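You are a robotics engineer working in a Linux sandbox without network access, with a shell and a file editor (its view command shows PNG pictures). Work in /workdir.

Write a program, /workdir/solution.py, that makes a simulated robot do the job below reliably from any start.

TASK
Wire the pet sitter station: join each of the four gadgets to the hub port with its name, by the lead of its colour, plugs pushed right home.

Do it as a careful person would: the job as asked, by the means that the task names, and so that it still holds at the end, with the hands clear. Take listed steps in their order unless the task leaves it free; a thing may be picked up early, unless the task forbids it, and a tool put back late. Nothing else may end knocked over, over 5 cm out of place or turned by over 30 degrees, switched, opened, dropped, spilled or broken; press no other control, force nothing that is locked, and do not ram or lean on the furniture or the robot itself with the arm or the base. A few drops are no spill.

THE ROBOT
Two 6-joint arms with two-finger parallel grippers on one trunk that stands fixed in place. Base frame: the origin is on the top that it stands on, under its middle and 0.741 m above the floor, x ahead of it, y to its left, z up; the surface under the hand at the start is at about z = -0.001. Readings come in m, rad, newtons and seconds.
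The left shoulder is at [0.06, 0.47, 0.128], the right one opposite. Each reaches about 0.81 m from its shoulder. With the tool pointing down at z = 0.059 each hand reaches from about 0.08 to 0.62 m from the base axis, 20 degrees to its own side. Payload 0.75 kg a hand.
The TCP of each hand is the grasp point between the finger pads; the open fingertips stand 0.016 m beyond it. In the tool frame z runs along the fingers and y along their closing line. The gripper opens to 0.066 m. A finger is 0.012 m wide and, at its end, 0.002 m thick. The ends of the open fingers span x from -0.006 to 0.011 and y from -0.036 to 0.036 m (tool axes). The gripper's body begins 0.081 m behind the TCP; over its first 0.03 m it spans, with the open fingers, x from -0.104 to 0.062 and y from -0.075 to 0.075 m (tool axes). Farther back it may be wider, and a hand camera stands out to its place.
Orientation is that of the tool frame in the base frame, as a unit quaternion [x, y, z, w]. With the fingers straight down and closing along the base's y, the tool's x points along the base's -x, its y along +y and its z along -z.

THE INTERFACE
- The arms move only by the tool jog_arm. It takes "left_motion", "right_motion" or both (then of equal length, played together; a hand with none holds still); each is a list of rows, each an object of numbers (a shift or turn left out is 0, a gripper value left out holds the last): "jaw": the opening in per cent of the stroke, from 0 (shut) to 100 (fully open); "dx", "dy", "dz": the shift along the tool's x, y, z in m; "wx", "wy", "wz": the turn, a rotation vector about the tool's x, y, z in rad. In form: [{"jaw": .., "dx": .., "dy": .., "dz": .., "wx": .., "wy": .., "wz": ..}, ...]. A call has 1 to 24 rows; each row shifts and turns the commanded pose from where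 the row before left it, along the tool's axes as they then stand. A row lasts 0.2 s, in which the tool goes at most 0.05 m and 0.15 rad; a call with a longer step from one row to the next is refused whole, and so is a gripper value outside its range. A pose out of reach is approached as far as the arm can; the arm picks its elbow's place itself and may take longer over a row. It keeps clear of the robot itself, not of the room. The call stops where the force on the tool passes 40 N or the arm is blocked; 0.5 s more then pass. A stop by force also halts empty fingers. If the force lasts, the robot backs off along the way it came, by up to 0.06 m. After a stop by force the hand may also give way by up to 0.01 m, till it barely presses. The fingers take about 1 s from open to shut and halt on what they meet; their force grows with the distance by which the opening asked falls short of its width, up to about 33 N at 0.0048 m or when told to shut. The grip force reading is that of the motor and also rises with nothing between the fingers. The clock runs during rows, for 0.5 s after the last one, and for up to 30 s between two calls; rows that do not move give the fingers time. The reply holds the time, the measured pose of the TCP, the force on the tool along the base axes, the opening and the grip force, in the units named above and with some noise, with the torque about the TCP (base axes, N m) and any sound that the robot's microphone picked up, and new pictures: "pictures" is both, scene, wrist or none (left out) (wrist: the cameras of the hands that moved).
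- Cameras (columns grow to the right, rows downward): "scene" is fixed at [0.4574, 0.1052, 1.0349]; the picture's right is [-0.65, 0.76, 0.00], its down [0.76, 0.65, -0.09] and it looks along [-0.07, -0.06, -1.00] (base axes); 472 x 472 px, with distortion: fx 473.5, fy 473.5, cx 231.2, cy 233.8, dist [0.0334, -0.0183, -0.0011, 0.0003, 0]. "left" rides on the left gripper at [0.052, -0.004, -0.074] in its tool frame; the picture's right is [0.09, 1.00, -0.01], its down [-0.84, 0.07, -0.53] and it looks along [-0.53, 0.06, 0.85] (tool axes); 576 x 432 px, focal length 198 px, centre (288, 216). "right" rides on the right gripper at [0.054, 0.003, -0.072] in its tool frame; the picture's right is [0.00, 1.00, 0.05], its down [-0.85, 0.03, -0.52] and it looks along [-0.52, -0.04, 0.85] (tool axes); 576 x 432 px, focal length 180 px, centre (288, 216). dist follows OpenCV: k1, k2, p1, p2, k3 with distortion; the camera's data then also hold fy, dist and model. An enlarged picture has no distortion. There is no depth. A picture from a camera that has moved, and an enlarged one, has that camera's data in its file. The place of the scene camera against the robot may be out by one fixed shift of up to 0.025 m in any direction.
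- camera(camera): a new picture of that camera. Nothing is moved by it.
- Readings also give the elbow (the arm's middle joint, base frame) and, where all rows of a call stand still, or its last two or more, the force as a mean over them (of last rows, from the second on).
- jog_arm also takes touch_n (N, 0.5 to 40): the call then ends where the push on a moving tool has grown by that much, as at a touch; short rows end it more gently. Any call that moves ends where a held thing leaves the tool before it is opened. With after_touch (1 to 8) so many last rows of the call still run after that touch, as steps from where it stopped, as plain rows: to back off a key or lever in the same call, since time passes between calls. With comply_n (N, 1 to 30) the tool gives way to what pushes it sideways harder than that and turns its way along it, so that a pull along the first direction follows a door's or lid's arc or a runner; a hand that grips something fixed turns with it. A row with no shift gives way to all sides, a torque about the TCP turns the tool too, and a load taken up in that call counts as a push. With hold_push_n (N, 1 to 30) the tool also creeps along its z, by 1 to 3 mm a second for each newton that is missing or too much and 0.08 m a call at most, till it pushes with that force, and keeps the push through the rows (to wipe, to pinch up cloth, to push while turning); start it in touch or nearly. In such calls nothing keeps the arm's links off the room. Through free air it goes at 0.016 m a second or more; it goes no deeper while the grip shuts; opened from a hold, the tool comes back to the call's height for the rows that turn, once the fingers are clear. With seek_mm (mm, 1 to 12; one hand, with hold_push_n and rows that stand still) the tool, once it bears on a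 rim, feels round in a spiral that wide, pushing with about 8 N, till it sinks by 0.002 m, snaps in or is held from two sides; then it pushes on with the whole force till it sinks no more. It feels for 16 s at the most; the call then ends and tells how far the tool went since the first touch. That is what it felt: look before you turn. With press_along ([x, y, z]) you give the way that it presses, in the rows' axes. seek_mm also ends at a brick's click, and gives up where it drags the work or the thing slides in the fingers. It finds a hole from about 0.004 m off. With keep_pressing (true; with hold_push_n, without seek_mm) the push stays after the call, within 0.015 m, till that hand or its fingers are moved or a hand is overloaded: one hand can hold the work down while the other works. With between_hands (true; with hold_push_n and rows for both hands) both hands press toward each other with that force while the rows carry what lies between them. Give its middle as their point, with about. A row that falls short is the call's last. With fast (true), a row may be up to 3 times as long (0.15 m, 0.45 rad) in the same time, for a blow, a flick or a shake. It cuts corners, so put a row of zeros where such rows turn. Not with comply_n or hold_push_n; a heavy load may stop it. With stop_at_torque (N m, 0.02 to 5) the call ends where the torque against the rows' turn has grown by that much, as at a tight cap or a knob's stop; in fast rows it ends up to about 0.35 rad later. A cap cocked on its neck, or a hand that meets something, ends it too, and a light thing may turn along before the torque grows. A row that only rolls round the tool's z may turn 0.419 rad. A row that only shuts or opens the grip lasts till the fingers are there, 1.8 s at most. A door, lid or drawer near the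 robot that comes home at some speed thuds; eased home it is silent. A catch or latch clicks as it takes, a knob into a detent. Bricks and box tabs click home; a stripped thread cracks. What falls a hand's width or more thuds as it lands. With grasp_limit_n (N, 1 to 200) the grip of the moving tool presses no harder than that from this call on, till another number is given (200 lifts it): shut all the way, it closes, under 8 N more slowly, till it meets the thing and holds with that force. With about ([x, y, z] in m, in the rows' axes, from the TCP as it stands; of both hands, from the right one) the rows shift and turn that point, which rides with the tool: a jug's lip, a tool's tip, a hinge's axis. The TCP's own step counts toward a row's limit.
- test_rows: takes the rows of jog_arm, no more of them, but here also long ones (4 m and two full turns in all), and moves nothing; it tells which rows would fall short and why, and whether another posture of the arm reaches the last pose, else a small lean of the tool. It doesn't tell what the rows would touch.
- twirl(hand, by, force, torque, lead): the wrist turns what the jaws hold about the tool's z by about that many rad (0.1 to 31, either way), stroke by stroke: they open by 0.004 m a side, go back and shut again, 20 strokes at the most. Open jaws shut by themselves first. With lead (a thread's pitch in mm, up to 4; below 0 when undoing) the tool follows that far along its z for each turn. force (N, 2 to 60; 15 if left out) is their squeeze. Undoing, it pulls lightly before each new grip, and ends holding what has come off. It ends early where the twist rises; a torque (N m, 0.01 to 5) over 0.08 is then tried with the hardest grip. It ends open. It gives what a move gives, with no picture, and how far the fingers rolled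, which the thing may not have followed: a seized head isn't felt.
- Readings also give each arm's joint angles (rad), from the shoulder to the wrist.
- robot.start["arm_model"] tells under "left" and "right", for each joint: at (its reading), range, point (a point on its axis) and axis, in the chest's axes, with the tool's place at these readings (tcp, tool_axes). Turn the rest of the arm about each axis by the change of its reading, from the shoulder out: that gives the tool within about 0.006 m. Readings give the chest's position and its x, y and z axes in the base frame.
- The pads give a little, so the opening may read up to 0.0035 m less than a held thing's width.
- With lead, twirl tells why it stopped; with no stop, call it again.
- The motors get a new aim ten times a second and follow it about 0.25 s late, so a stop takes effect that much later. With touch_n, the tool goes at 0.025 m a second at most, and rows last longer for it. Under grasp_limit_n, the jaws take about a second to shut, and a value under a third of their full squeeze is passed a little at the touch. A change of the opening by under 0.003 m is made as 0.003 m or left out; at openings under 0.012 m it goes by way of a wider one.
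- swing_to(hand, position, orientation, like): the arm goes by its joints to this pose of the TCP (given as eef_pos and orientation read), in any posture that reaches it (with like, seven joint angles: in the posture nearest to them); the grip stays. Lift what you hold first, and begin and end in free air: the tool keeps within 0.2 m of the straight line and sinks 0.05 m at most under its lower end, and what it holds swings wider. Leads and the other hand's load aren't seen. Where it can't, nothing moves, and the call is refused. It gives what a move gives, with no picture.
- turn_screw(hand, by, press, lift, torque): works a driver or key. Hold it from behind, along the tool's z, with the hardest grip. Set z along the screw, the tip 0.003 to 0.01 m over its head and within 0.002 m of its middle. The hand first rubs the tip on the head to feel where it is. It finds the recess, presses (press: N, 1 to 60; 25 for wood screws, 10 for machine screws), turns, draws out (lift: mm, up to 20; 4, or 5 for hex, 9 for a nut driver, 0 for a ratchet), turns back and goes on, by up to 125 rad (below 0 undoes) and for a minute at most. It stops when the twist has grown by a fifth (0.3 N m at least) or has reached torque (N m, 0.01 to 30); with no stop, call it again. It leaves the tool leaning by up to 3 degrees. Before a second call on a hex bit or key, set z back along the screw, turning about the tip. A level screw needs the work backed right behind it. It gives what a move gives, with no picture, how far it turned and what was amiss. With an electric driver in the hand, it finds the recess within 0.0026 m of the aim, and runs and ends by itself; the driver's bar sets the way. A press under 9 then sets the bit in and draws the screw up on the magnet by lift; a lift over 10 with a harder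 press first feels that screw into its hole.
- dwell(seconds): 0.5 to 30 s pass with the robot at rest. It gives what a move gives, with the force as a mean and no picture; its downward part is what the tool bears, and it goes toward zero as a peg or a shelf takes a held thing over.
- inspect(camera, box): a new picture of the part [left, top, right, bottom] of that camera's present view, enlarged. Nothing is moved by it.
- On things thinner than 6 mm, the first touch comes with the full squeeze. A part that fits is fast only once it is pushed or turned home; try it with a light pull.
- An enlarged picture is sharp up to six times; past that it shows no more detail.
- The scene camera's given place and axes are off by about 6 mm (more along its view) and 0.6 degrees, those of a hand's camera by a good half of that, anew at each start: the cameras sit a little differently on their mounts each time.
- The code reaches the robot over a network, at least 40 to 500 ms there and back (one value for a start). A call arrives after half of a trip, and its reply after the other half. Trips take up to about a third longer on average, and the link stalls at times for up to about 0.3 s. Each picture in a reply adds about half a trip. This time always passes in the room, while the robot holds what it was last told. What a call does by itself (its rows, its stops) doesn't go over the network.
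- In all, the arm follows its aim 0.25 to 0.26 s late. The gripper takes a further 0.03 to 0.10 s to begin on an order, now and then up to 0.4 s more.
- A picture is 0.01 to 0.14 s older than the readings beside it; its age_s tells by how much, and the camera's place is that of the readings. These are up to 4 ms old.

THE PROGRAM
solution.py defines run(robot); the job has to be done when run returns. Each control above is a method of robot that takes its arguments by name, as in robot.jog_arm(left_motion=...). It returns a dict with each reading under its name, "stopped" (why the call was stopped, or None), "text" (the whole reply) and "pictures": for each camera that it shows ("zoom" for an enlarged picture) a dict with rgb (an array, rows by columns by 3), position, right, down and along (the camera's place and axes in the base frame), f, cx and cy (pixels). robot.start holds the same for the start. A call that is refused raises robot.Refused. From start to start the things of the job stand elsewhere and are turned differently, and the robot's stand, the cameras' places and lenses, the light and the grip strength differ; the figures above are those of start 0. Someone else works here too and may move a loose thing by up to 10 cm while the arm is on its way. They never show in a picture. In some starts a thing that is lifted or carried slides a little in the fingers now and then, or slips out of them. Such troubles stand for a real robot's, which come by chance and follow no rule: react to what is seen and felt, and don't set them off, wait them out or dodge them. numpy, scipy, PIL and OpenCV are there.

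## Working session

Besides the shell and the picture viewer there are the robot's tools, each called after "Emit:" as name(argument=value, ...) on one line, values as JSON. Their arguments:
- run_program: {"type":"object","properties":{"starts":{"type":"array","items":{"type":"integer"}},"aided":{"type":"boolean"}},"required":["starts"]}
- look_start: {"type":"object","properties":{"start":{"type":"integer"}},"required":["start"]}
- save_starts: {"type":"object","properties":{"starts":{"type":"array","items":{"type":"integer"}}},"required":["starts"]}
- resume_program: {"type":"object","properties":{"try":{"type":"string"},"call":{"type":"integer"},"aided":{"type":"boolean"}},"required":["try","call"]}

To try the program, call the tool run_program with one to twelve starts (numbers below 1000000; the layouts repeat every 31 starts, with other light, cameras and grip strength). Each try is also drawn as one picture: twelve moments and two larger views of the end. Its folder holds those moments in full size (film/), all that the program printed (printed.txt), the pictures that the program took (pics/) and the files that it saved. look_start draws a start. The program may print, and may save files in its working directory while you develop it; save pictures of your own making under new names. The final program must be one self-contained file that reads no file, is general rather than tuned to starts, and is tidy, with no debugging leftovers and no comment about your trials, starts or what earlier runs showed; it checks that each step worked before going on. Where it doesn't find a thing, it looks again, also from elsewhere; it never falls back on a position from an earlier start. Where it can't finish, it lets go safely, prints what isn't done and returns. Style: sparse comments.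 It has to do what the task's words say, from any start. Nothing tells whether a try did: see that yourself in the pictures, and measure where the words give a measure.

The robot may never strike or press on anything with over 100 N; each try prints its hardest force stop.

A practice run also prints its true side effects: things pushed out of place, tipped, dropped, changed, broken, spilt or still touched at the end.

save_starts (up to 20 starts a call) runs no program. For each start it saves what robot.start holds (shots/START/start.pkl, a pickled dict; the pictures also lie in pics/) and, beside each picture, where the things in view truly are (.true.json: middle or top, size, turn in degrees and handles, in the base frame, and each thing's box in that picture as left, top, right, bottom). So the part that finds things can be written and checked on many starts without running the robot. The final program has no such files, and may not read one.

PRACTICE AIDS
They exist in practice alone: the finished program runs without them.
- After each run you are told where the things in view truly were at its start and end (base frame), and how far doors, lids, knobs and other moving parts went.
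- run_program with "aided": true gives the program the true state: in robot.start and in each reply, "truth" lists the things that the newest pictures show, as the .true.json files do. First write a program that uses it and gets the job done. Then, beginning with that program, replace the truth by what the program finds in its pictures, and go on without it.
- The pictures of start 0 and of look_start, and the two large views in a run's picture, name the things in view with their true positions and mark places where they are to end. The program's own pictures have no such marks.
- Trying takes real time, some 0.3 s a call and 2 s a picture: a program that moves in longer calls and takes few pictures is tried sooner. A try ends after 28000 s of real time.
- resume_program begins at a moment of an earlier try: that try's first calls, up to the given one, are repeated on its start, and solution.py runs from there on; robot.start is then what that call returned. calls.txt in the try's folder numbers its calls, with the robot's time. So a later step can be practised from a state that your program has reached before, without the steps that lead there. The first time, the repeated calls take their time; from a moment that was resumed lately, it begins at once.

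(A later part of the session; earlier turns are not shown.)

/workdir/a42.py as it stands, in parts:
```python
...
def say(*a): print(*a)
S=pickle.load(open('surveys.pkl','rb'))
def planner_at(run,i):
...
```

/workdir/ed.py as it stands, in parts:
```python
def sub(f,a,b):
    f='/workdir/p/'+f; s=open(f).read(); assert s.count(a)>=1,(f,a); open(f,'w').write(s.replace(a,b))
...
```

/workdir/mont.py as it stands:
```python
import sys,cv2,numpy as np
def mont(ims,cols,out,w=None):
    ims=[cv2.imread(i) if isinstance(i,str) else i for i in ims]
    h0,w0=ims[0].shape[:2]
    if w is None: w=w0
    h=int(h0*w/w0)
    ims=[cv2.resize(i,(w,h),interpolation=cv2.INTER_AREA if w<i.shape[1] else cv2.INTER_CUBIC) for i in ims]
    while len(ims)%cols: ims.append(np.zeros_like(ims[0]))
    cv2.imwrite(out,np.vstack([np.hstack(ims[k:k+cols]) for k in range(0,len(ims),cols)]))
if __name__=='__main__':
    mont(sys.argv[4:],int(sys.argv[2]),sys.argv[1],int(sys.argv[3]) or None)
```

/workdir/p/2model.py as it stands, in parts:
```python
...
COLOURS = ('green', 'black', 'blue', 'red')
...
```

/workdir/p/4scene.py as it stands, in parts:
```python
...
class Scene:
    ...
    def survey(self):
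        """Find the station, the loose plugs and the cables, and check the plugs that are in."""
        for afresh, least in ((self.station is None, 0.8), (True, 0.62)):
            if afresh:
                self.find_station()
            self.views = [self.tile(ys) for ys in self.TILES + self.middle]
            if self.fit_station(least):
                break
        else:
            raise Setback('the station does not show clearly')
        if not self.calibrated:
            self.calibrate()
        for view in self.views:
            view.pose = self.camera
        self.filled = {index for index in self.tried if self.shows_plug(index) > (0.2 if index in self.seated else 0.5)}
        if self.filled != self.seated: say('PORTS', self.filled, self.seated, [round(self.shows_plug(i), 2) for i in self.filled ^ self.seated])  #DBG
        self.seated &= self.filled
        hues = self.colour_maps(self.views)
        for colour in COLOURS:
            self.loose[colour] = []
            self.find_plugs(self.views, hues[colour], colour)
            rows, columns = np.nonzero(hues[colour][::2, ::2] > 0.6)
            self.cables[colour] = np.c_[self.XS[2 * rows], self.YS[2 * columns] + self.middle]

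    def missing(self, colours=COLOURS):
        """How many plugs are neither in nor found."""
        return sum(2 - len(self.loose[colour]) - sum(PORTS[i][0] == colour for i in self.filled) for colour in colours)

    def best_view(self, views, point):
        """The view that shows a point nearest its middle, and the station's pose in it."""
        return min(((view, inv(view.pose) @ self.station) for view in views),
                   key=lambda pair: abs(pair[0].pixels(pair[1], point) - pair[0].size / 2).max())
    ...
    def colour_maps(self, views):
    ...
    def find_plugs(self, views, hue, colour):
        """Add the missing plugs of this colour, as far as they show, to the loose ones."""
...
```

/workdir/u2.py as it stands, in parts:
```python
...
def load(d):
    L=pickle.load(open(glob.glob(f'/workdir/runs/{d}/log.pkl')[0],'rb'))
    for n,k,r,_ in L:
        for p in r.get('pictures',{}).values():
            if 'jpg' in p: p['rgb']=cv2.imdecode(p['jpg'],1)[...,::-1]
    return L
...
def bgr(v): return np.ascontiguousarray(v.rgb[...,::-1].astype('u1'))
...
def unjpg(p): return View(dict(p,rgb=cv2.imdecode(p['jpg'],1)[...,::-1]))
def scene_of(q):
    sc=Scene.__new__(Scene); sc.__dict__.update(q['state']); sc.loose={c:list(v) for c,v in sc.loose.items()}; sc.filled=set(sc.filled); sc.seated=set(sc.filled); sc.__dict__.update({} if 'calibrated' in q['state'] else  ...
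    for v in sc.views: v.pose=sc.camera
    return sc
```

View /workdir/v/m.png

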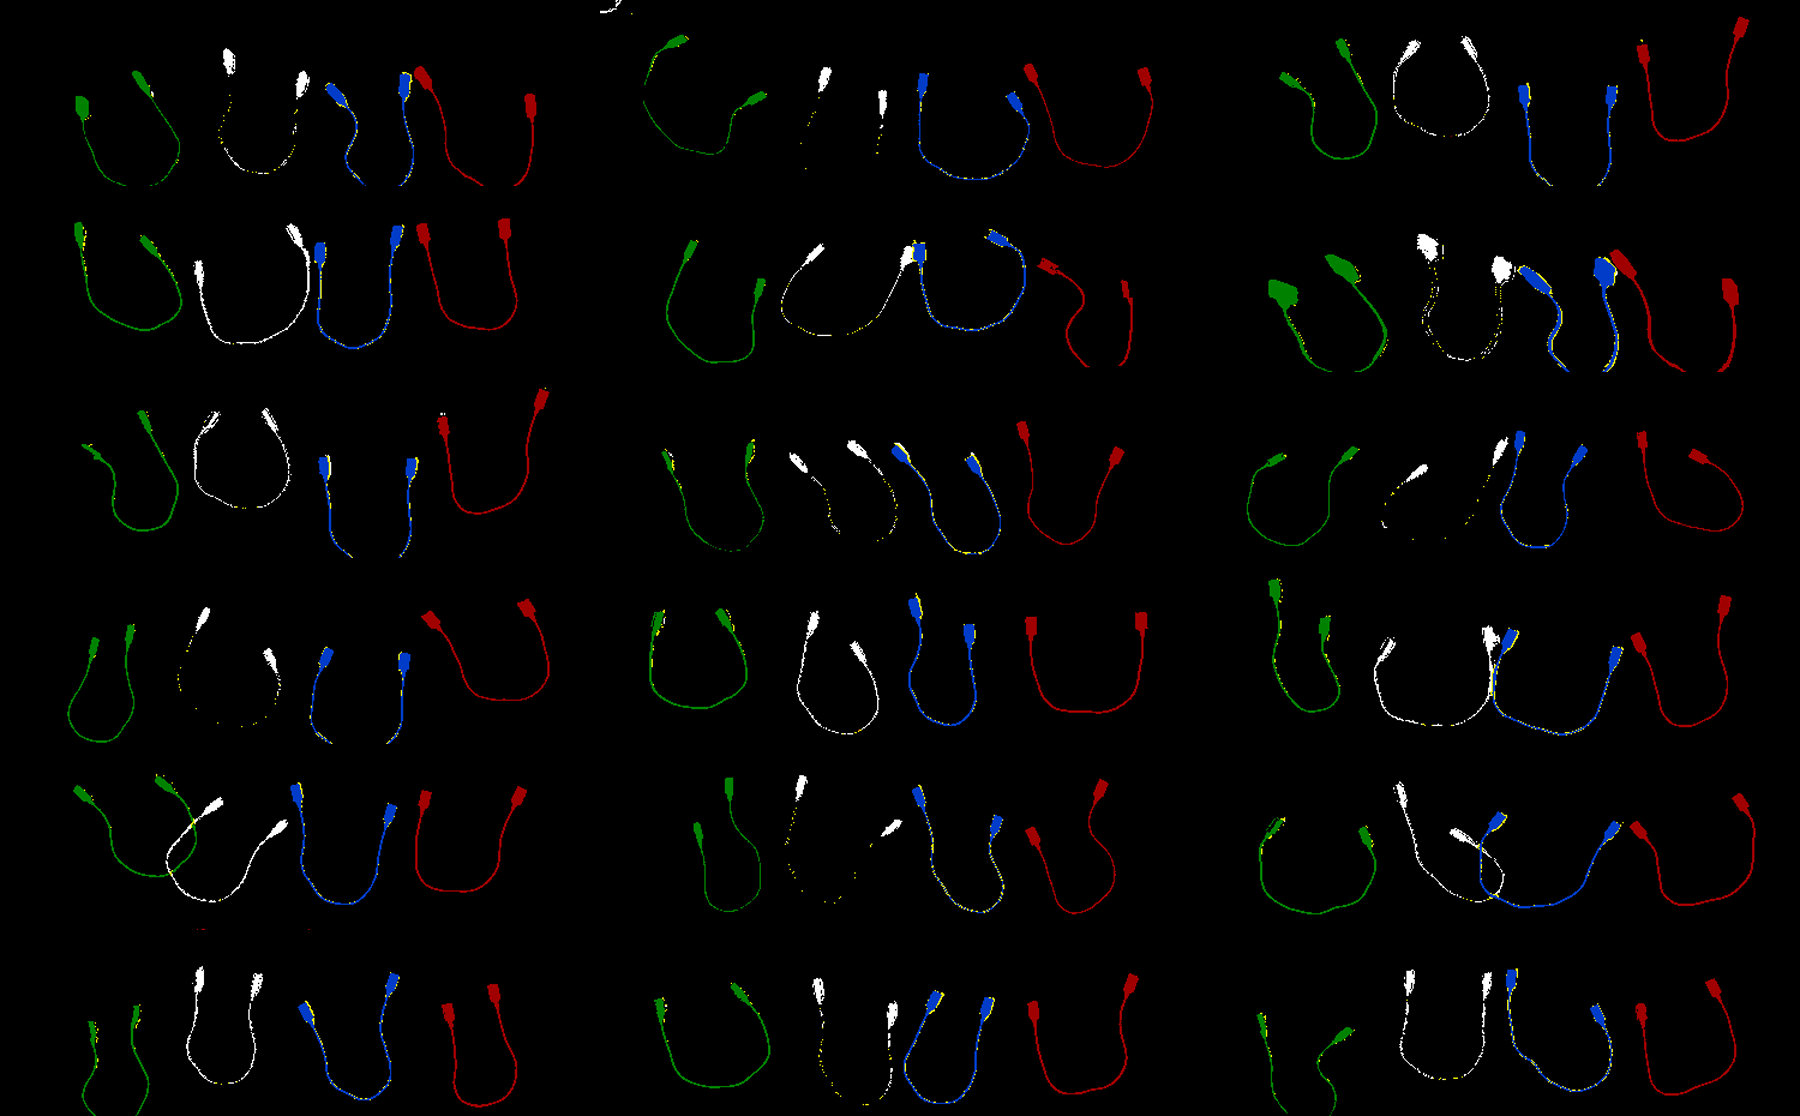

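```bash
cd /workdir && cat > x3.py <<'E'
from u2 import *
S=pickle.load(open('surveys.pkl','rb')); ims=[]; seen=Counter()
for q in S:
    seen[q['run'].split('_')[1]]+=1
    if seen[q['run'].split('_')[1]]!=int(sys.argv[1]): continue
    sc=scene_of(q); hues=sc.colour_maps(sc.views)
    masks={c:(h[::2,::2]>0.5).astype('f4') for c,h in hues.items()}
    old=hues['black'][::2,::2]>0.15
    near=cv2.dilate(hues['red']+hues['green']+hues['blue'],np.ones((9,9)))>0.5
    b=((hues['black']>0.15)&~near)[::2,::2]
    im=np.zeros(b.shape+(3,),'u1'); im[old>0]=(0,255,255); im[b>0]=255; im[masks['red']>0]=(0,0,160); im[masks['green']>0]=(0,130,0); im[masks['blue']>0]=(200,60,0)
    cv2.putText(im,q['run'][9:],(5,35),0,0.5,(255,255,255),1); ims.append(im[20:175])
mont(ims[:18],3,'v/m.png',560)
E
python3 x3.py 1
```

```text
(no output)
```

View /workdir/v/m.png

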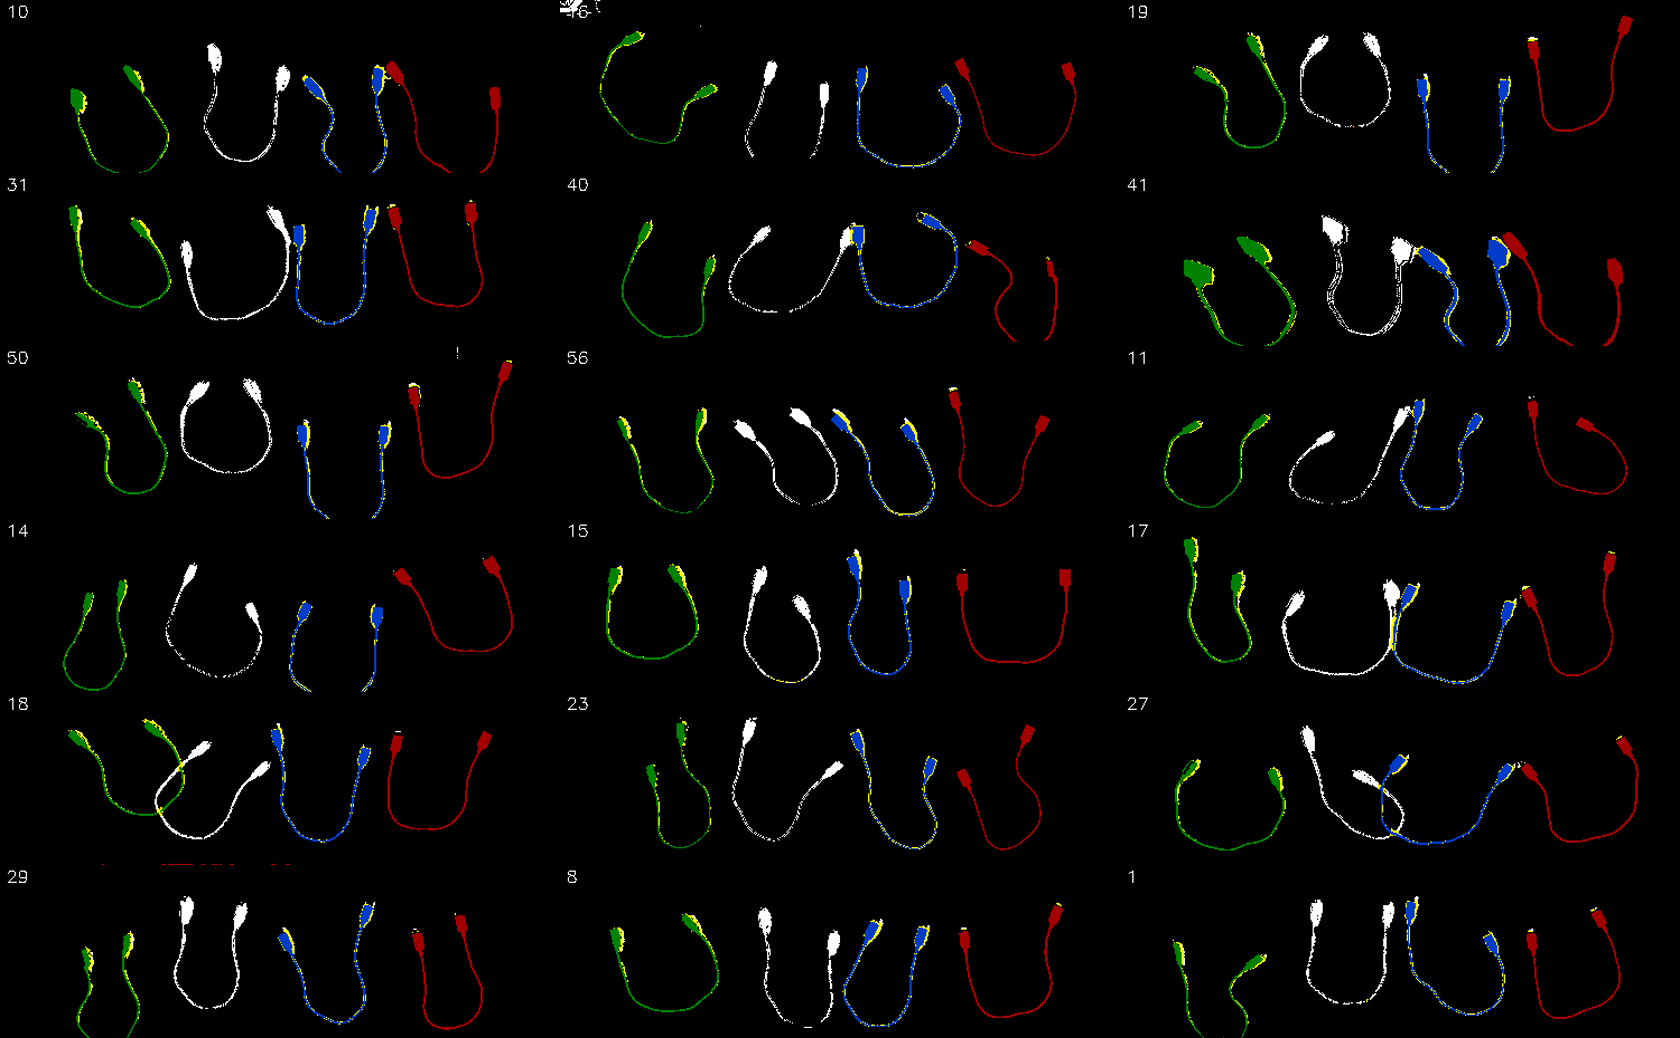

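```bash
cd /workdir && cat ed.py && python3 - <<'E'
from ed import *
sub('p/4scene.py','''            self.find_plugs(self.views, hues[colour], colour)
            rows, columns = np.nonzero(hues[colour][::2, ::2] > 0.6)
            self.cables[colour] = np.c_[self.XS[2 * rows], self.YS[2 * columns] + self.middle]
''','''            self.find_plugs(self.views, hues[colour], colour)
        self.find_cables(hues)

    def find_cables(self, hues):
        coloured = (hues['red'] + hues['green'] + hues['blue'] > 0.5).astype(np.float32)
        # The shaded edges of the other leads and the shadows of their plugs look black too.
        shade = cv2.dilate(coloured, np.ones((9, 9))) + 0.55 * cv2.dilate(cv2.erode(coloured, np.ones((7, 7))), np.ones((35, 35)))
        for colour, hue in hues.items():
            rows, columns = np.nonzero((hue > (0.15 + shade if colour == 'black' else 0.55))[::2, ::2])
            self.cables[colour] = np.c_[self.XS[2 * rows], self.YS[2 * columns] + self.middle]
''')
E
cat > x3.py <<'E'
from u2 import *
S=pickle.load(open('surveys.pkl','rb')); ims=[]; seen=Counter()
for q in S[::-1]:
    seen[q['run']]+=1
    if seen[q['run']]!=len([p for p in S if p['run']==q['run']])-int(sys.argv[1]): continue
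    sc=scene_of(q); sc.cables={}; sc.find_cables(sc.colour_maps(sc.views))
    im=np.zeros((190,500,3),'u1')
    for c,col in zip(COLOURS,[(0,130,0),(255,255,255),(200,60,0),(0,0,160)]):
        p=sc.cables[c]; im[(p[:,0]*500+40).round().astype(int),((p[:,1]-sc.middle)*500+250).round().astype(int)]=col
    cv2.putText(im,q['run'][9:],(5,35),0,0.5,(255,255,255),1); ims.append(im[20:175])
mont(ims[:15],3,'v/m.png',500)
E
python3 x3.py 6
```

```text
def sub(f,a,b):
    f='/workdir/p/'+f; s=open(f).read(); assert s.count(a)>=1,(f,a); open(f,'w').write(s.replace(a,b))
def between(f,a,b,new):
    f='/workdir/p/'+f; s=open(f).read(); i=s.index(a); j=s.index(b,i) if b else len(s); open(f,'w').write(s[:i]+new+s[j:])Traceback (most recent call last):
  File "<stdin>", line 2, in <module>
  File "/workdir/ed.py", line 2, in sub
    f='/workdir/p/'+f; s=open(f).read(); assert s.count(a)>=1,(f,a); open(f,'w').write(s.replace(a,b))
                         ~~~~^^^
FileNotFoundError: [Errno 2] No such file or directory: '/workdir/p/p/4scene.py'
Traceback (most recent call last):
  File "/workdir/x3.py", line 6, in <module>
    sc=scene_of(q); sc.cables={}; sc.find_cables(sc.colour_maps(sc.views))
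                                  ^^^^^^^^^^^^^^
AttributeError: 'Scene' object has no attribute 'find_cables'
```

View /workdir/v/m.png

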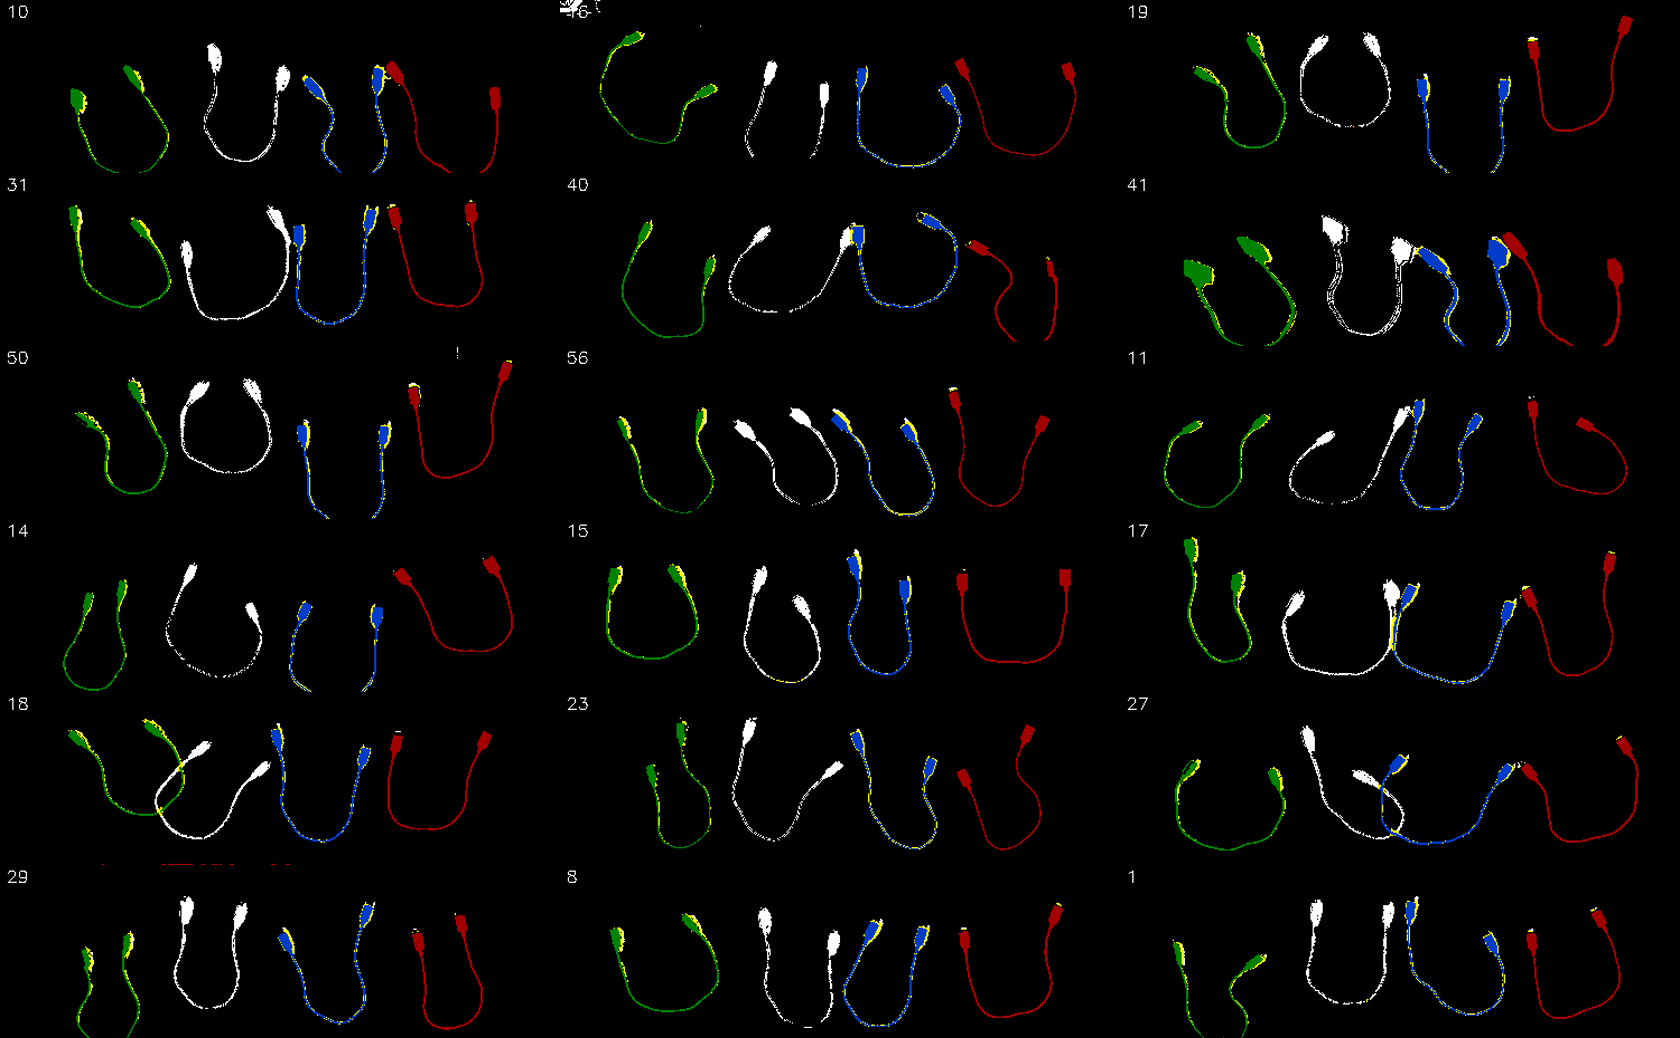

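```bash
cd /workdir && python3 - <<'E'
from ed import *
sub('4scene.py','''            self.find_plugs(self.views, hues[colour], colour)
            rows, columns = np.nonzero(hues[colour][::2, ::2] > 0.6)
            self.cables[colour] = np.c_[self.XS[2 * rows], self.YS[2 * columns] + self.middle]
''','''            self.find_plugs(self.views, hues[colour], colour)
        self.find_cables(hues)

    def find_cables(self, hues):
        coloured = (hues['red'] + hues['green'] + hues['blue'] > 0.5).astype(np.float32)
        # The shaded edges of the other leads and the shadows of their plugs look black too.
        shade = cv2.dilate(coloured, np.ones((9, 9))) + 0.55 * cv2.dilate(cv2.erode(coloured, np.ones((7, 7))), np.ones((35, 35)))
        for colour, hue in hues.items():
            rows, columns = np.nonzero((hue > (0.15 + shade if colour == 'black' else 0.55))[::2, ::2])
            self.cables[colour] = np.c_[self.XS[2 * rows], self.YS[2 * columns] + self.middle]
''')
E
python3 x3.py 6 && echo ok
```

```text
ok
```

View /workdir/v/m.png

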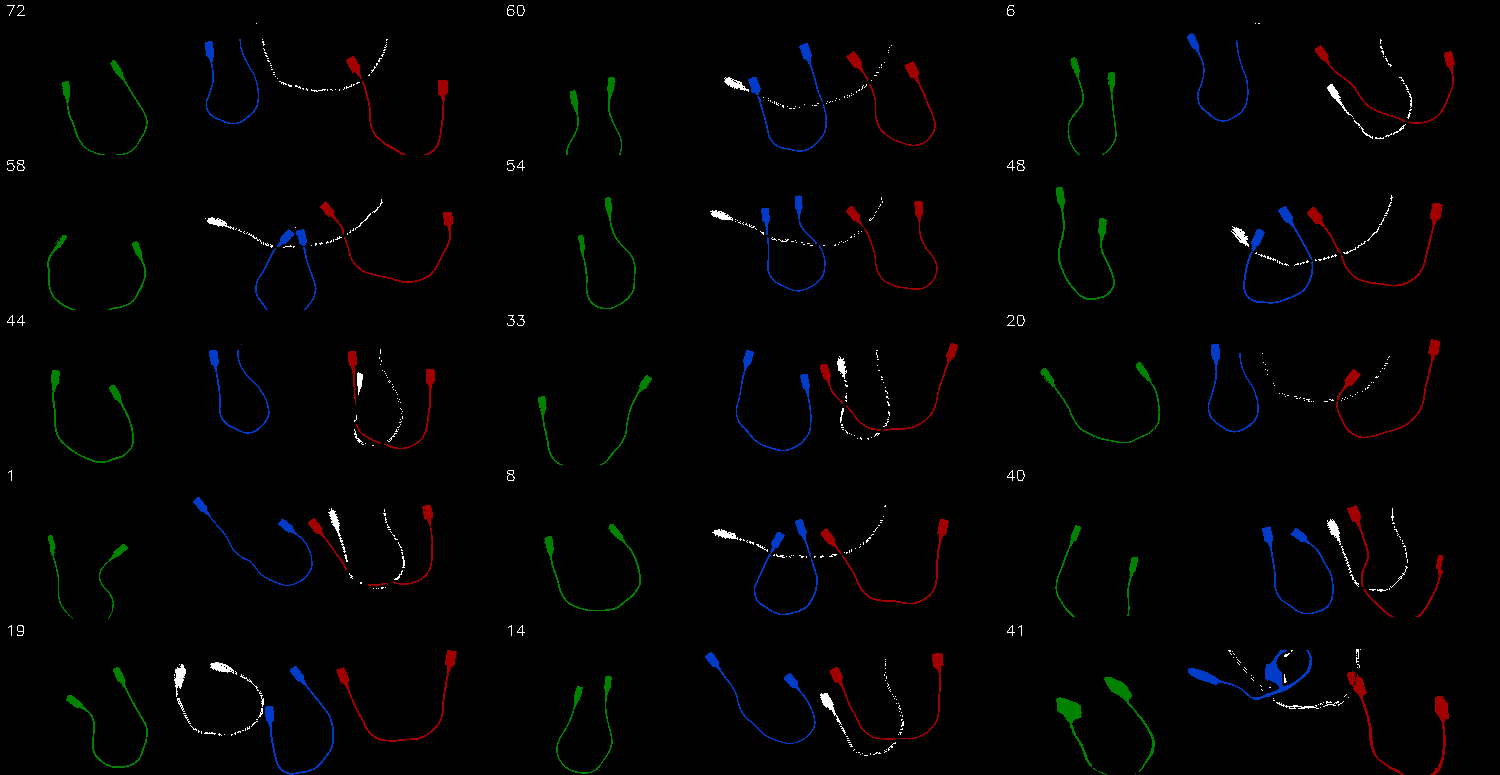

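```bash
cd /workdir && ./lg -a 026_start44 | awk '$1>=854 && $1<=884' | grep -v route | cut -c1-150; ./lg -a 026_start44 | grep "#survey" | cut -d']' -f1 | awk '{printf "%s %s %s %s | ", $1,$5,$6,$10}'; echo; ./lg -a 026_start54 | awk '$1>=360 && $1<=420' | grep -v route | cut -c1-150; cat a26.py
```

```text
854 #survey q0.92 s0.936 [276.8 22.1 4 0 0 -2.3] [[1.74, 0.99, 0.81], [], [1.84, 1.54, 0.87], [1.81, 1.49, 0.89]]
854 #side (0, -296, 28, 180) 0.223 0.0 [25 0 0]
854 == shove 24 right [-1 0 0]
856 #shove [-43 1 1] [0 0 1] 0.0
857 #shove [-33 1 7] [3 1 -1] 0.0
858 #shove [-22 1 5] [3 2 -1] 0.0
859 #shove [-13 0 3] [3 2 -1] 0.0
860 #shove [-6 0 1] [5 1 -1] 0.01
861 #shove [-5 1 -0] [11 2 -0] 0.02
862 #shove [-3 3 -1] [12 1 -1] 0.03
869 #survey q0.92 s0.936 [275.6 22 4 0 0 -2.5] [[1.74, 0.87, 0.87], [], [1.83, 1.49, 1.23], [1.79, 1.48, 0.88]]
869 #side (0, -296, 28, 180) 0.224 0.5 [25 0 0]
869 == shove 22 right [-1 0 0]
871 #shove [-41 0 1] [0 0 1] 0.0
872 #shove [-30 2 8] [3 2 -1] 0.0
873 #shove [-20 2 5] [3 2 -1] 0.01
874 #shove [-10 1 3] [3 2 -1] 0.0
875 #shove [-3 0 1] [7 1 -1] 0.01
882 #survey q0.92 s0.936 [275.6 22 4 0 0 -2.5] [[1.74, 1.2, 0.87], [], [1.85, 1.49, 1.27], [1.79, 1.48, 0.88]]
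882 #side (0, -296, 28, 180) 0.224 4.0 [25 0 0]
882 == shove 22 right [-1 0 0]
884 #shove [-41 1 1] [1 0 1] 0.0
8 [264.8 23.8 -4.8 | 43 [264.7 23.7 -4.8 | 102 [264.6 23.6 -4.8 | 147 [264.2 23.7 -4.8 | 176 [264.2 23.7 -4.8 | 206 [264.2 23.7 -4.8 | 261 [264.3 24 -4.8 | 305 [264 24.1 -4.8 | 362 [263.8 24 -4.8 | 365 [263.8 24 -4.8 | 367 [263.8 24 -4.8 | 372 [263.8 24 -4.8 | 374 [263.8 24 -4.8 | 413 [263.8 24.3 -4.8 | 416 [263.8 24.3 -4.8 | 418 [263.8 24.3 -4.8 | 449 [263.8 24.3 -4.8 | 452 [263.8 24.3 -4.8 | 454 [263.8 24.3 -4.8 | 490 [309.3 2.4 -2.8 | 512 [281.4 2.4 -8.1 | 528 [261.6 3.4 -4.5 | 548 [262.9 21.1 -5 | 579 [262.8 21.1 -5 | 643 [262.7 21.4 -5 | 696 [262.5 21.5 -5 | 738 [262.2 21.5 -5 | 787 [262.2 21.5 -5 | 854 [276.8 22.1 -2.3 | 869 [275.6 22 -2.5 | 882 [275.6 22 -2.5 | 895 [275.6 22 -2.5 | 908 [275.6 22 -2.5 | 962 [275.4 21.9 -2.5 | 977 [264.5 21.8 -4.6 | 1038 [264.2 21.8 -4.6 | 1066 [264.2 21.8 -4.6 | 1119 [264 21.8 -4.6 | 
361 #fit 0.57
365 #survey q0.96 s0.961 [432.9 81.8 4 0 0 -10.1] [[1.71, 1.61, 1.48, 0.78], [1.7, 1.12, 0.99], [1.8, 1.78, 1.51, 1.5], [1.82, 1.77, 1.52, 0.75]]
365 #side (0, 302, 28, 180) 0.027 0.1 [25 0 180]
365 == shove 14 left [-1 0.2 0]
367 #shove [-33 6 3] [0 0 1] 0.0
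368 #shove [-22 4 13] [7 -1 -1] 0.0
369 #shove [-18 3 4] [15 -3 -1] 0.0
370 #shove [-8 1 3] [15 -3 -0] 0.0
371 #shove [1 -1 2] [14 -2 -1] 0.0
378 #survey q0.92 s0.961 [421.3 85.2 4 0 0 -7.9] [[1.71, 1.62, 1.47, 0.84], [1.76, 1.05, 0.97], [1.8, 1.78, 1.53, 1.53], [1.81, 1.79, 1.49, 0.76]]
378 #side (-76, -318, 9, 90) 0.209 0.5 [25 0 0]
378 #side (-71, 228, 64, 90) 0.343 5.1 [25 0 180]
378 == shove 12 right [0.1 1 0]
380 #shove [6 30 1] [0 0 1] -0.0
381 #shove [7 24 4] [-2 -2 0] 0.0
382 #shove [4 15 2] [-2 -2 0] 0.0
383 #shove [2 12 5] [-3 -7 -1] 0.02
384 #shove [1 12 6] [-11 -21 9] 0.04
385 !! right arm stopped: stopped in row 4 (right hand): the force on the tool passed its limit at 40 N (the readings are from after the stop); the co
392 #survey q0.92 s0.961 [421.4 85.3 4 0 0 -7.9] [[1.71, 1.61, 1.48, 0.89], [1.74, 1.03, 0.92], [1.8, 1.78, 1.53, 1.53], [1.81, 1.79, 1.49, 0.77]]
392 #side (-76, -318, 9, 90) 0.209 4.0 [25 0 0]
392 #side (-71, 228, 64, 90) 0.343 5.1 [25 0 180]
392 == shove 12 right [0.1 1 0]
394 #shove [4 31 0] [1 0 1] 0.01
395 #shove [7 23 4] [-2 -2 1] 0.0
396 #shove [3 14 2] [-2 -2 0] 0.01
397 #shove [2 12 6] [-4 -7 -1] 0.02
398 #shove [2 12 6] [-10 -21 7] 0.04
399 !! right arm stopped: stopped in row 4 (right hand): the force on the tool passed its limit at 40 N (the readings are from after the stop); the co
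406 #survey q0.92 s0.961 [421.4 85.5 4 0 0 -7.9] [[1.71, 1.62, 1.46, 0.86], [1.74, 1.01, 0.94], [1.81, 1.78, 1.54, 1.51], [1.81, 1.79, 1.5, 0.77]]
406 #side (-76, -318, 9, 90) 0.209 13.5 [25 0 0]
406 #side (-71, 228, 64, 90) 0.343 5.1 [25 0 180]
406 == shove 12 left [0.1 1 0]
408 #shove [4 32 -8] [-4 1 15] -0.0
409 #shove [5 31 -4] [-4 -3 15] -0.02
410 #shove [7 19 5] [-4 -2 4] -0.02
411 #shove [7 16 7] [-3 -7 5] -0.04
412 #shove [7 16 6] [-3 -12 2] -0.06
413 #shove [7 15 6] [-3 -17 -1] -0.08
414 #shove [5 7 4] [-3 -18 -2] -0.08
415 #shove [3 0 2] [-2 -18 -2] -0.08
from u2 import *
L=pickle.load(open(f'runs/{sys.argv[1]}/log.pkl','rb'))
f=lambda a:'['+' '.join('%.0f'%x for x in a)+']'
for i in range(int(sys.argv[2]),int(sys.argv[3])+1):
    n,k,r,h=L[i]
    if n=='jog_arm':
        print(i,*[a[0]+str(len(b)) for a,b in k.items() if 'motion' in a],*[f(r.get(s+'_mean force',r[s+'_wrist_force']))+f(np.array(r[s+'_eef_pos'])*1000)+'w%.1f'%(r[s+'_width']*1000) for s in('left','right')],r.get('heard') or '',(r['stopped'] or '')[:60])
    else: print(i,n)
```

```bash
cd /workdir && python3 - <<'E'
import glob,re
for f in sorted(glob.glob('runs/02[2-6]_start*/log.txt')):
    L=open(f).read().split('\n'); cur=None
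    for l in L:
        if '== shove' in l:
            d=[float(x) for x in re.findall(r'-?\d+\.\d*',l.split('[')[1])]
            cur=abs(d[1])>0.8
            if cur: print('\n',f[5:-8],l.split('[')[0],'+' if d[1]>0 else '-',end=': ')
        elif '#shove' in l and cur:
            v=[int(float(x)) for x in re.findall(r'-?\d+\.\d*',l)[:6]]
            if abs(v[4])>12: print('%d,z%d(%d,%d,%d)'%(v[1],v[2],*v[3:6]),end=' ')
        elif cur and ('!!' in l or 'stall' in l): print('STOP',end=' ')
        elif '==' in l: cur=None
E
python3 a26.py 026_start54 383 387
```

```text
 022_start19 332 == shove 104 right  +: 106,z4(-1,-15,0) 107,z4(-1,-20,0) 97,z3(-1,-20,0) 89,z1(0,-21,0) 78,z0(-1,-20,0) 69,z0(-1,-20,0) 59,z0(-2,-21,0) 48,z0(-2,-20,0) 39,z1(-2,-20,0) 29,z0(-2,-20,0) 17,z0(-2,-20,0) 9,z1(-2,-21,0) 0,z1(-2,-21,0) 
 022_start19 591 == shove 110 left  -: -115,z2(1,16,-1) -110,z1(0,20,0) -99,z1(1,20,-1) -89,z1(1,21,0) -80,z1(0,20,0) -70,z1(0,20,0) -59,z1(-1,20,0) -48,z1(-3,20,0) -39,z0(-4,20,0) -29,z0(-4,20,0) -19,z0(-4,20,0) -10,z1(-4,20,0) 0,z1(-4,21,0) 
 022_start19 632 == shove 55 left  -: -60,z4(-3,17,0) -54,z3(-4,20,0) -44,z2(-4,20,0) -34,z1(-4,20,0) -24,z2(-4,21,0) -14,z1(-4,20,0) -6,z1(-4,21,0) 0,z1(-5,20,0) 
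 022_start19 896 == shove 63 right  +: 64,z4(0,-15,0) 63,z5(0,-19,-1) 54,z5(1,-20,-1) 45,z4(0,-20,-1) 35,z3(0,-20,-2) 24,z1(0,-20,-1) 14,z0(0,-20,-1) 6,z-2(-1,-21,0) 6,z-2(-1,-23,0) -4,z-2(-2,-20,0) 
 022_start40 449 == shove 89 left  -: -86,z3(-5,17,0) -80,z3(-5,20,0) -70,z2(-6,21,0) -62,z3(-6,21,0) -51,z0(-6,21,0) -41,z1(-6,22,0) -31,z1(-6,22,0) -21,z1(-6,21,0) -14,z2(-6,22,0) -3,z1(-6,22,0) 
 022_start40 769 == shove 86 right  +: 92,z5(6,-16,0) 92,z4(7,-20,-1) 91,z3(7,-21,0) 91,z2(8,-22,0) 91,z2(8,-22,0) 91,z0(8,-22,0) 91,z0(8,-22,0) 91,z0(8,-22,0) 92,z0(8,-21,0) 90,z0(7,-21,0) 90,z0(7,-22,-1) 90,z0(7,-22,-1) 90,z0(8,-22,0) 90,z-1(6,-22,0) 90,z0(6,-24,1) 
 022_start40 797 == shove 83 right  +: 89,z6(6,-15,0) 89,z4(7,-20,-1) 88,z3(7,-21,-1) 88,z2(8,-21,0) 88,z1(7,-22,0) 88,z0(7,-21,-1) 88,z0(7,-21,-1) 88,z0(7,-22,-1) 89,z0(7,-22,0) 89,z0(7,-21,0) 89,z0(8,-21,0) 87,z0(7,-20,0) 87,z-1(7,-21,0) 87,z0(6,-22,0) 87,z0(5,-23,1) 
 022_start40 825 == shove 79 right  +: 85,z4(6,-15,-1) 85,z3(6,-20,0) 85,z2(7,-22,-1) 84,z2(8,-21,0) 84,z1(8,-21,0) 85,z0(7,-21,0) 85,z0(8,-22,0) 85,z0(7,-21,0) 85,z0(7,-22,0) 85,z0(8,-22,0) 85,z-1(7,-22,0) 85,z0(7,-23,0) 85,z0(8,-22,0) 85,z0(8,-21,0) 
 022_start40 852 == shove 75 right  +: 80,z5(4,-16,0) 80,z4(7,-20,-1) 80,z4(7,-21,-1) 79,z1(7,-22,-1) 80,z2(7,-22,0) 80,z0(8,-22,-1) 80,z0(7,-22,0) 80,z0(7,-22,0) 80,z0(7,-21,-1) 80,z0(8,-22,0) 80,z0(7,-21,0) 80,z0(7,-22,0) 80,z0(8,-22,0) 81,z0(6,-22,1) 
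 022_start40 879 == shove 73 right  +: 79,z6(6,-16,-1) 79,z5(7,-21,0) 78,z3(7,-22,-1) 78,z2(7,-23,-1) 78,z1(7,-22,0) 78,z0(7,-22,0) 79,z0(6,-22,0) 78,z0(8,-22,-1) 79,z0(8,-22,0) 79,z0(8,-22,0) 79,z0(7,-21,0) 79,z0(7,-22,0) 79,z0(8,-22,0) 78,z0(7,-21,0) 
 022_start40 1045 == shove 70 right  +: 76,z1(4,-15,5) 76,z1(6,-18,4) 75,z1(6,-20,4) 76,z1(6,-20,3) 76,z1(6,-20,3) 76,z2(6,-20,3) 76,z2(7,-22,3) 76,z2(7,-21,0) 76,z2(7,-21,1) 76,z2(7,-22,1) 76,z2(7,-22,0) 76,z2(7,-21,0) 76,z0(7,-20,0) 76,z0(7,-21,-1) 
 022_start40 1072 == shove 69 right  +: 75,z1(3,-15,6) 75,z1(6,-18,5) 75,z2(6,-20,5) 75,z2(6,-21,5) 75,z2(5,-21,4) 75,z2(5,-21,3) 75,z2(7,-20,2) 76,z2(7,-22,2) 76,z2(7,-21,2) 76,z2(6,-20,1) 76,z1(7,-22,1) 76,z1(7,-21,0) 76,z0(7,-20,0) 
 022_start40 1098 == shove 69 right  +: 75,z2(3,-15,7) 74,z1(5,-18,6) 74,z2(6,-20,5) 75,z2(6,-20,4) 75,z2(6,-20,4) 75,z2(6,-20,2) 75,z2(7,-22,3) 75,z1(7,-21,1) 75,z2(7,-22,1) 75,z2(7,-21,1) 76,z2(6,-21,0) 76,z1(7,-22,0) 75,z1(7,-21,0) 
 022_start40 1124 == shove 68 right  +: 75,z2(5,-14,4) 75,z2(6,-18,4) 74,z1(6,-20,5) 74,z1(6,-20,5) 74,z1(6,-20,3) 74,z1(7,-20,3) 74,z2(7,-20,2) 75,z1(7,-21,1) 75,z2(7,-21,0) 75,z2(7,-21,0) 75,z0(7,-21,0) 75,z1(7,-20,0) 75,z1(7,-21,0) 
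 022_start40 1150 == shove 68 right  +: 74,z1(3,-14,5) 73,z1(5,-19,5) 74,z1(6,-20,4) 74,z2(6,-20,5) 74,z2(6,-20,4) 74,z2(6,-20,2) 74,z2(7,-22,3) 74,z2(6,-22,2) 74,z1(7,-21,0) 74,z1(7,-21,0) 74,z1(7,-20,0) 75,z2(7,-21,0) 75,z1(7,-20,0) 
 022_start8 508 == shove 89 left  -: -82,z5(-5,20,0) -73,z4(-6,21,0) -61,z2(-6,21,0) -53,z2(-6,21,0) -43,z1(-6,21,0) -34,z2(-6,21,0) -23,z1(-6,21,0) -13,z0(-6,21,0) -1,z0(-6,18,0) 
 022_start8 767 == shove 84 right  +: 90,z6(5,-17,0) 90,z4(5,-22,-1) 89,z3(5,-23,0) 89,z2(6,-23,-1) 89,z1(6,-23,0) 89,z1(6,-23,0) 79,z0(6,-19,0) 79,z0(6,-22,0) 79,z0(6,-23,0) 79,z1(6,-22,0) 71,z0(5,-20,0) 71,z0(6,-22,0) 71,z1(6,-22,0) 71,z0(6,-23,0) 71,z0(5,-22,0) 
 022_start8 799 == shove 59 right  +: 65,z3(0,-18,0) 64,z3(2,-22,0) 64,z3(3,-23,0) 64,z2(5,-22,0) 64,z1(6,-22,0) 57,z0(6,-21,0) 57,z0(5,-22,0) 57,z0(6,-22,-1) 57,z0(5,-22,0) 57,z0(6,-22,0) 57,z0(6,-22,0) 57,z0(6,-22,-1) 
 022_start8 824 == shove 50 right  +: 57,z3(0,-13,0) 57,z3(2,-18,0) 56,z4(4,-22,0) 56,z4(5,-23,0) 47,z3(5,-20,0) 47,z2(6,-23,-1) 47,z2(5,-22,0) 46,z0(5,-22,-1) 46,z1(6,-23,-1) 38,z0(5,-19,-1) 37,z0(5,-23,0) 30,z-1(5,-19,-1) 21,z0(5,-20,0) 
 023_start40 3 == shove 86 right  +: 92,z5(6,-16,-1) 86,z3(-2,-21,7) 
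 024_start40 3 == shove 86 right  +: 92,z4(6,-15,-1) 91,z2(7,-20,-1) 91,z0(8,-21,-1) 91,z0(7,-22,-1) 91,z-1(7,-22,-1) 91,z-4(8,-22,0) 91,z-3(7,-22,0) 91,z-4(8,-22,0) 91,z-4(8,-22,0) 91,z-4(8,-22,0) 91,z-4(8,-23,-1) 92,z-4(8,-22,0) 89,z-4(7,-20,0) 89,z-4(6,-22,0) 89,z-4(6,-22,0) 89,z-3(4,-23,0) 89,z-3(4,-23,2) 89,z-3(5,-23,2) 89,z-3(2,-24,2) 
 024_start40 35 == shove 81 right  +: 87,z3(6,-15,0) 86,z0(7,-19,-1) 86,z0(7,-21,-1) 86,z0(7,-21,0) 86,z-2(7,-22,0) 86,z-3(8,-22,0) 86,z-2(7,-21,0) 86,z-2(7,-21,0) 86,z-4(7,-21,0) 86,z-4(7,-22,0) 87,z-3(7,-23,0) 87,z-3(7,-22,0) 86,z-4(7,-21,0) 87,z-4(7,-22,0) 87,z-4(9,-20,-2) 86,z-4(6,-22,0) 86,z-4(4,-23,2) 86,z-4(3,-23,2) 86,z-3(1,-24,4) 
 024_start40 67 == shove 78 right  +: 84,z6(5,-15,0) 84,z4(7,-20,-1) 83,z2(7,-22,-1) 83,z0(8,-22,0) 83,z-1(7,-22,0) 83,z-2(8,-22,0) 83,z-3(7,-22,0) 83,z-3(7,-22,0) 83,z-3(8,-22,0) 83,z-4(8,-23,0) 83,z-3(7,-22,0) 83,z-4(8,-22,0) 83,z-4(8,-22,0) 83,z-3(7,-22,0) 83,z-4(8,-21,-1) 83,z-4(7,-21,-1) 83,z-4(6,-22,0) 83,z-4(4,-23,2) 
 025_start40 3 == shove 86 left  +: 91,z1(5,-18,0) 88,z-2(7,-24,0) 82,z-2(6,-24,1) 76,z-2(4,-26,3) 68,z-2(3,-27,4) 59,z-2(2,-28,5) 49,z-2(3,-27,5) 39,z-2(3,-28,6) 28,z-2(3,-27,6) 21,z-2(3,-27,6) 11,z-2(5,-28,6) 0,z-1(5,-28,6) 
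 026_start33 238 == shove 58 right  +: 64,z4(-1,-19,0) 52,z3(-1,-18,0) 43,z3(-2,-18,0) 32,z2(-2,-18,0) 23,z1(-1,-18,1) 14,z1(-1,-19,0) 3,z0(-2,-19,0) 
 026_start33 437 == shove 63 left  -: -67,z4(-3,14,0) -61,z5(-3,18,1) -52,z4(-3,18,0) -42,z2(-3,18,0) -32,z2(-3,19,0) -22,z1(-3,19,0) -12,z1(-3,18,0) -3,z2(-4,18,0) 
 026_start44 528 == shove 21 right  +: 19,z4(-2,-13,4) 13,z5(-3,-20,9) 5,z4(-3,-20,6) 2,z4(-3,-20,1) 
 026_start48 622 == shove 91 left  -: -94,z4(2,16,0) -94,z5(3,24,-1) -84,z3(3,22,-1) -75,z3(3,22,-1) -65,z2(2,22,-1) -55,z3(0,22,-1) -45,z2(-2,23,-1) -34,z-1(-3,23,0) -25,z0(-4,23,0) -16,z0(-4,23,0) -5,z1(-3,22,0) 
 026_start48 878 == shove 86 right  +: 86,z4(-4,-16,0) 87,z5(-6,-23,0) 77,z4(-5,-24,0) 67,z1(-3,-23,0) 56,z1(-3,-24,1) 45,z1(-3,-23,0) 36,z1(-3,-23,0) 26,z1(-3,-23,0) 16,z1(-4,-23,0) 6,z1(-3,-23,0) 1,z1(-4,-23,0) 
 026_start54 337 == shove 110 right  +: 107,z5(-6,-16,2) 106,z5(-12,-28,9) 87,z5(-5,-18,-3) 78,z4(-5,-18,-3) 71,z0(-5,-19,0) 62,z0(-5,-20,0) 51,z0(-5,-20,1) 42,z2(-6,-20,1) 33,z1(-5,-21,1) 22,z1(-5,-20,1) 13,z1(-5,-20,0) 2,z1(-6,-21,0) 
 026_start54 378 == shove 12 right  +: 12,z6(-11,-21,9) STOP 
 026_start54 392 == shove 12 right  +: 12,z6(-10,-21,7) STOP 
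 026_start54 406 == shove 12 left  +: 15,z6(-3,-17,-1) 7,z4(-3,-18,-2) 0,z2(-2,-18,-2) 
 026_start54 612 == shove 110 left  -: -115,z2(4,14,-1) -115,z0(5,18,-1) -105,z1(5,20,-1) -94,z2(5,20,-1) -94,z1(5,22,-1) -85,z1(5,19,-1) -75,z1(5,20,-1) -64,z0(5,19,-1) -58,z0(5,20,-1) -49,z0(3,19,-1) -42,z0(3,19,0) -31,z0(2,19,-1) -21,z0(0,20,0) -10,z0(-1,20,0) -2,z0(-1,20,0) 
 026_start58 259 == shove 74 left  +: 78,z2(4,-13,0) 74,z0(5,-20,0) 64,z0(5,-19,0) 55,z0(5,-19,0) 46,z0(5,-20,0) 35,z0(4,-19,-1) 25,z-1(4,-19,0) 16,z-1(4,-19,0) 8,z-1(4,-20,1) 1,z-2(4,-21,2) 
 026_start58 481 == shove 74 left  -: -76,z5(-5,14,0) -69,z5(-6,18,0) -59,z4(-6,18,0) -49,z2(-6,18,0) -40,z1(-6,18,0) -30,z2(-6,19,0) -20,z1(-6,19,0) -12,z2(-7,19,0) -1,z0(-6,19,0) 
 026_start60 290 == shove 110 right  +: 113,z7(-4,-20,1) 104,z5(-4,-21,1) 93,z2(-4,-21,0) 83,z2(-5,-22,0) 75,z0(-4,-21,0) 65,z1(-5,-22,1) 55,z2(-5,-22,1) 45,z1(-5,-22,1) 33,z1(-5,-22,1) 25,z2(-5,-22,1) 15,z0(-5,-22,0) 6,z1(-5,-23,0) 0,z0(-5,-22,0) 
 026_start60 532 == shove 110 left  -: -108,z1(4,17,-1) -108,z2(4,22,-1) -99,z2(4,21,-1) -91,z0(3,21,0) -81,z-1(3,22,0) -72,z-1(3,22,1) -62,z-1(1,21,0) -62,z-1(-2,27,5) -58,z-1(-2,26,7) -58,z-1(-6,30,8) -59,z-1(-8,31,10) STOP 
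 026_start60 572 == shove 60 right  -: -66,z-2(4,16,1) -66,z-4(5,23,2) -61,z-4(5,25,1) -56,z-4(3,26,2) -52,z-4(2,28,4) -44,z-5(0,27,5) -40,z-6(0,29,6) -34,z-5(0,29,7) -28,z-5(1,30,9) -23,z-6(2,31,9) -20,z-6(1,31,9) 1,z-3(-8,16,13) 
 026_start60 600 == shove 12 right  -: -17,z-1(4,14,1) -17,z-2(4,21,1) -15,z-1(4,25,1) -9,z-1(1,25,1) -4,z1(-1,23,0) 383 r4 [-1 -0 -0][285 539 305]w0.0 [-3 -7 -1][310 -199 17]w0.0  
384 r4 [-0 -1 -1][285 539 305]w0.0 [-11 -21 9][310 -198 17]w0.0  
385 r4 [-0 -1 -0][285 539 305]w0.0 [-17 -33 16][310 -198 17]w0.0  stopped in row 4 (right hand): the force on the tool passed 
386 l5 [-0 -0 -2][284 539 313]w0.0 [1 -0 -0][310 -198 17]w0.0  
387 swing_to
```

```bash
cd /workdir && ./lg -a 026_start60 | awk '$1>=532 && $1<=625' | grep -E "survey|==|!!|stall|side" | cut -c1-150; python3 - <<'E'
from u2 import *
S=pickle.load(open('surveys.pkl','rb')); ims=[]
for q in S:
    if q['run']=='026_start60' and q['i'] in (532,572,600):
        for p in q['pics'][::2]: ims.append(bgr(unjpg(p)))
mont(ims[::2]+ims[1::2],3,'v/m.png',500)
E
```

```text
532 #survey q0.93 s0.990 [438.9 116.5 4 0 0 -4.6] [[1.8, 1.71, 1.6, 1.05], [], [1.87, 1.52, 1.06], [1.83, 1.45, 1.04]]
532 #side (-72, 312, 28, -90) 0.335 3.0 [25 0 0]
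532 #side (-56, -132, 102, -90) 0.275 3.5 [13 40 180]
532 == shove 110 left [-0.1 -1 0]
548 stalled
559 #survey q0.91 s0.990 [436.2 66.4 4 0 0 -3.2] [[1.81, 1.71, 1.57, 1.07], [], [1.87, 1.06, 0.99], [1.63, 1.39]]
559 #side (0, -296, 28, 180) 0.264 0.0 [25 0 0]
559 == shove 12 right [-1 0.1 0]
572 #survey q0.92 s0.990 [428.7 65.6 4 0 0 -4.5] [[1.83, 1.72, 1.55, 1.07], [], [1.86, 1.53, 1.05], [1.6, 1.33, 1.29]]
572 #side (-72, 312, 28, -90) 0.328 2.7 [25 0 0]
572 #side (-56, -132, 102, -90) 0.270 2.0 [13 0 0]
572 == shove 60 right [-0.1 -1 0]
600 #survey q0.92 s0.990 [426.4 18.9 4 0 0 -3.1] [[1.8, 1.71, 1.55, 1.09], [], [1.86, 1.54, 0.87], [1.79, 1.46, 0.79]]
600 #side (-56, -132, 102, -90) 0.284 1.5 [25 0 0]
600 == shove 12 right [-0.1 -1 0]
617 #survey q0.93 s0.990 [426.4 7 4 0 0 -2.6] [[1.81, 1.7, 1.58, 1.07], [], [1.85, 1.53, 0.88], [1.82, 0.76]]
617 #side (-84, 270, 28, 0) 0.179 0.0 [25 0 0]
617 == shove 14 left [1 0 0]
```

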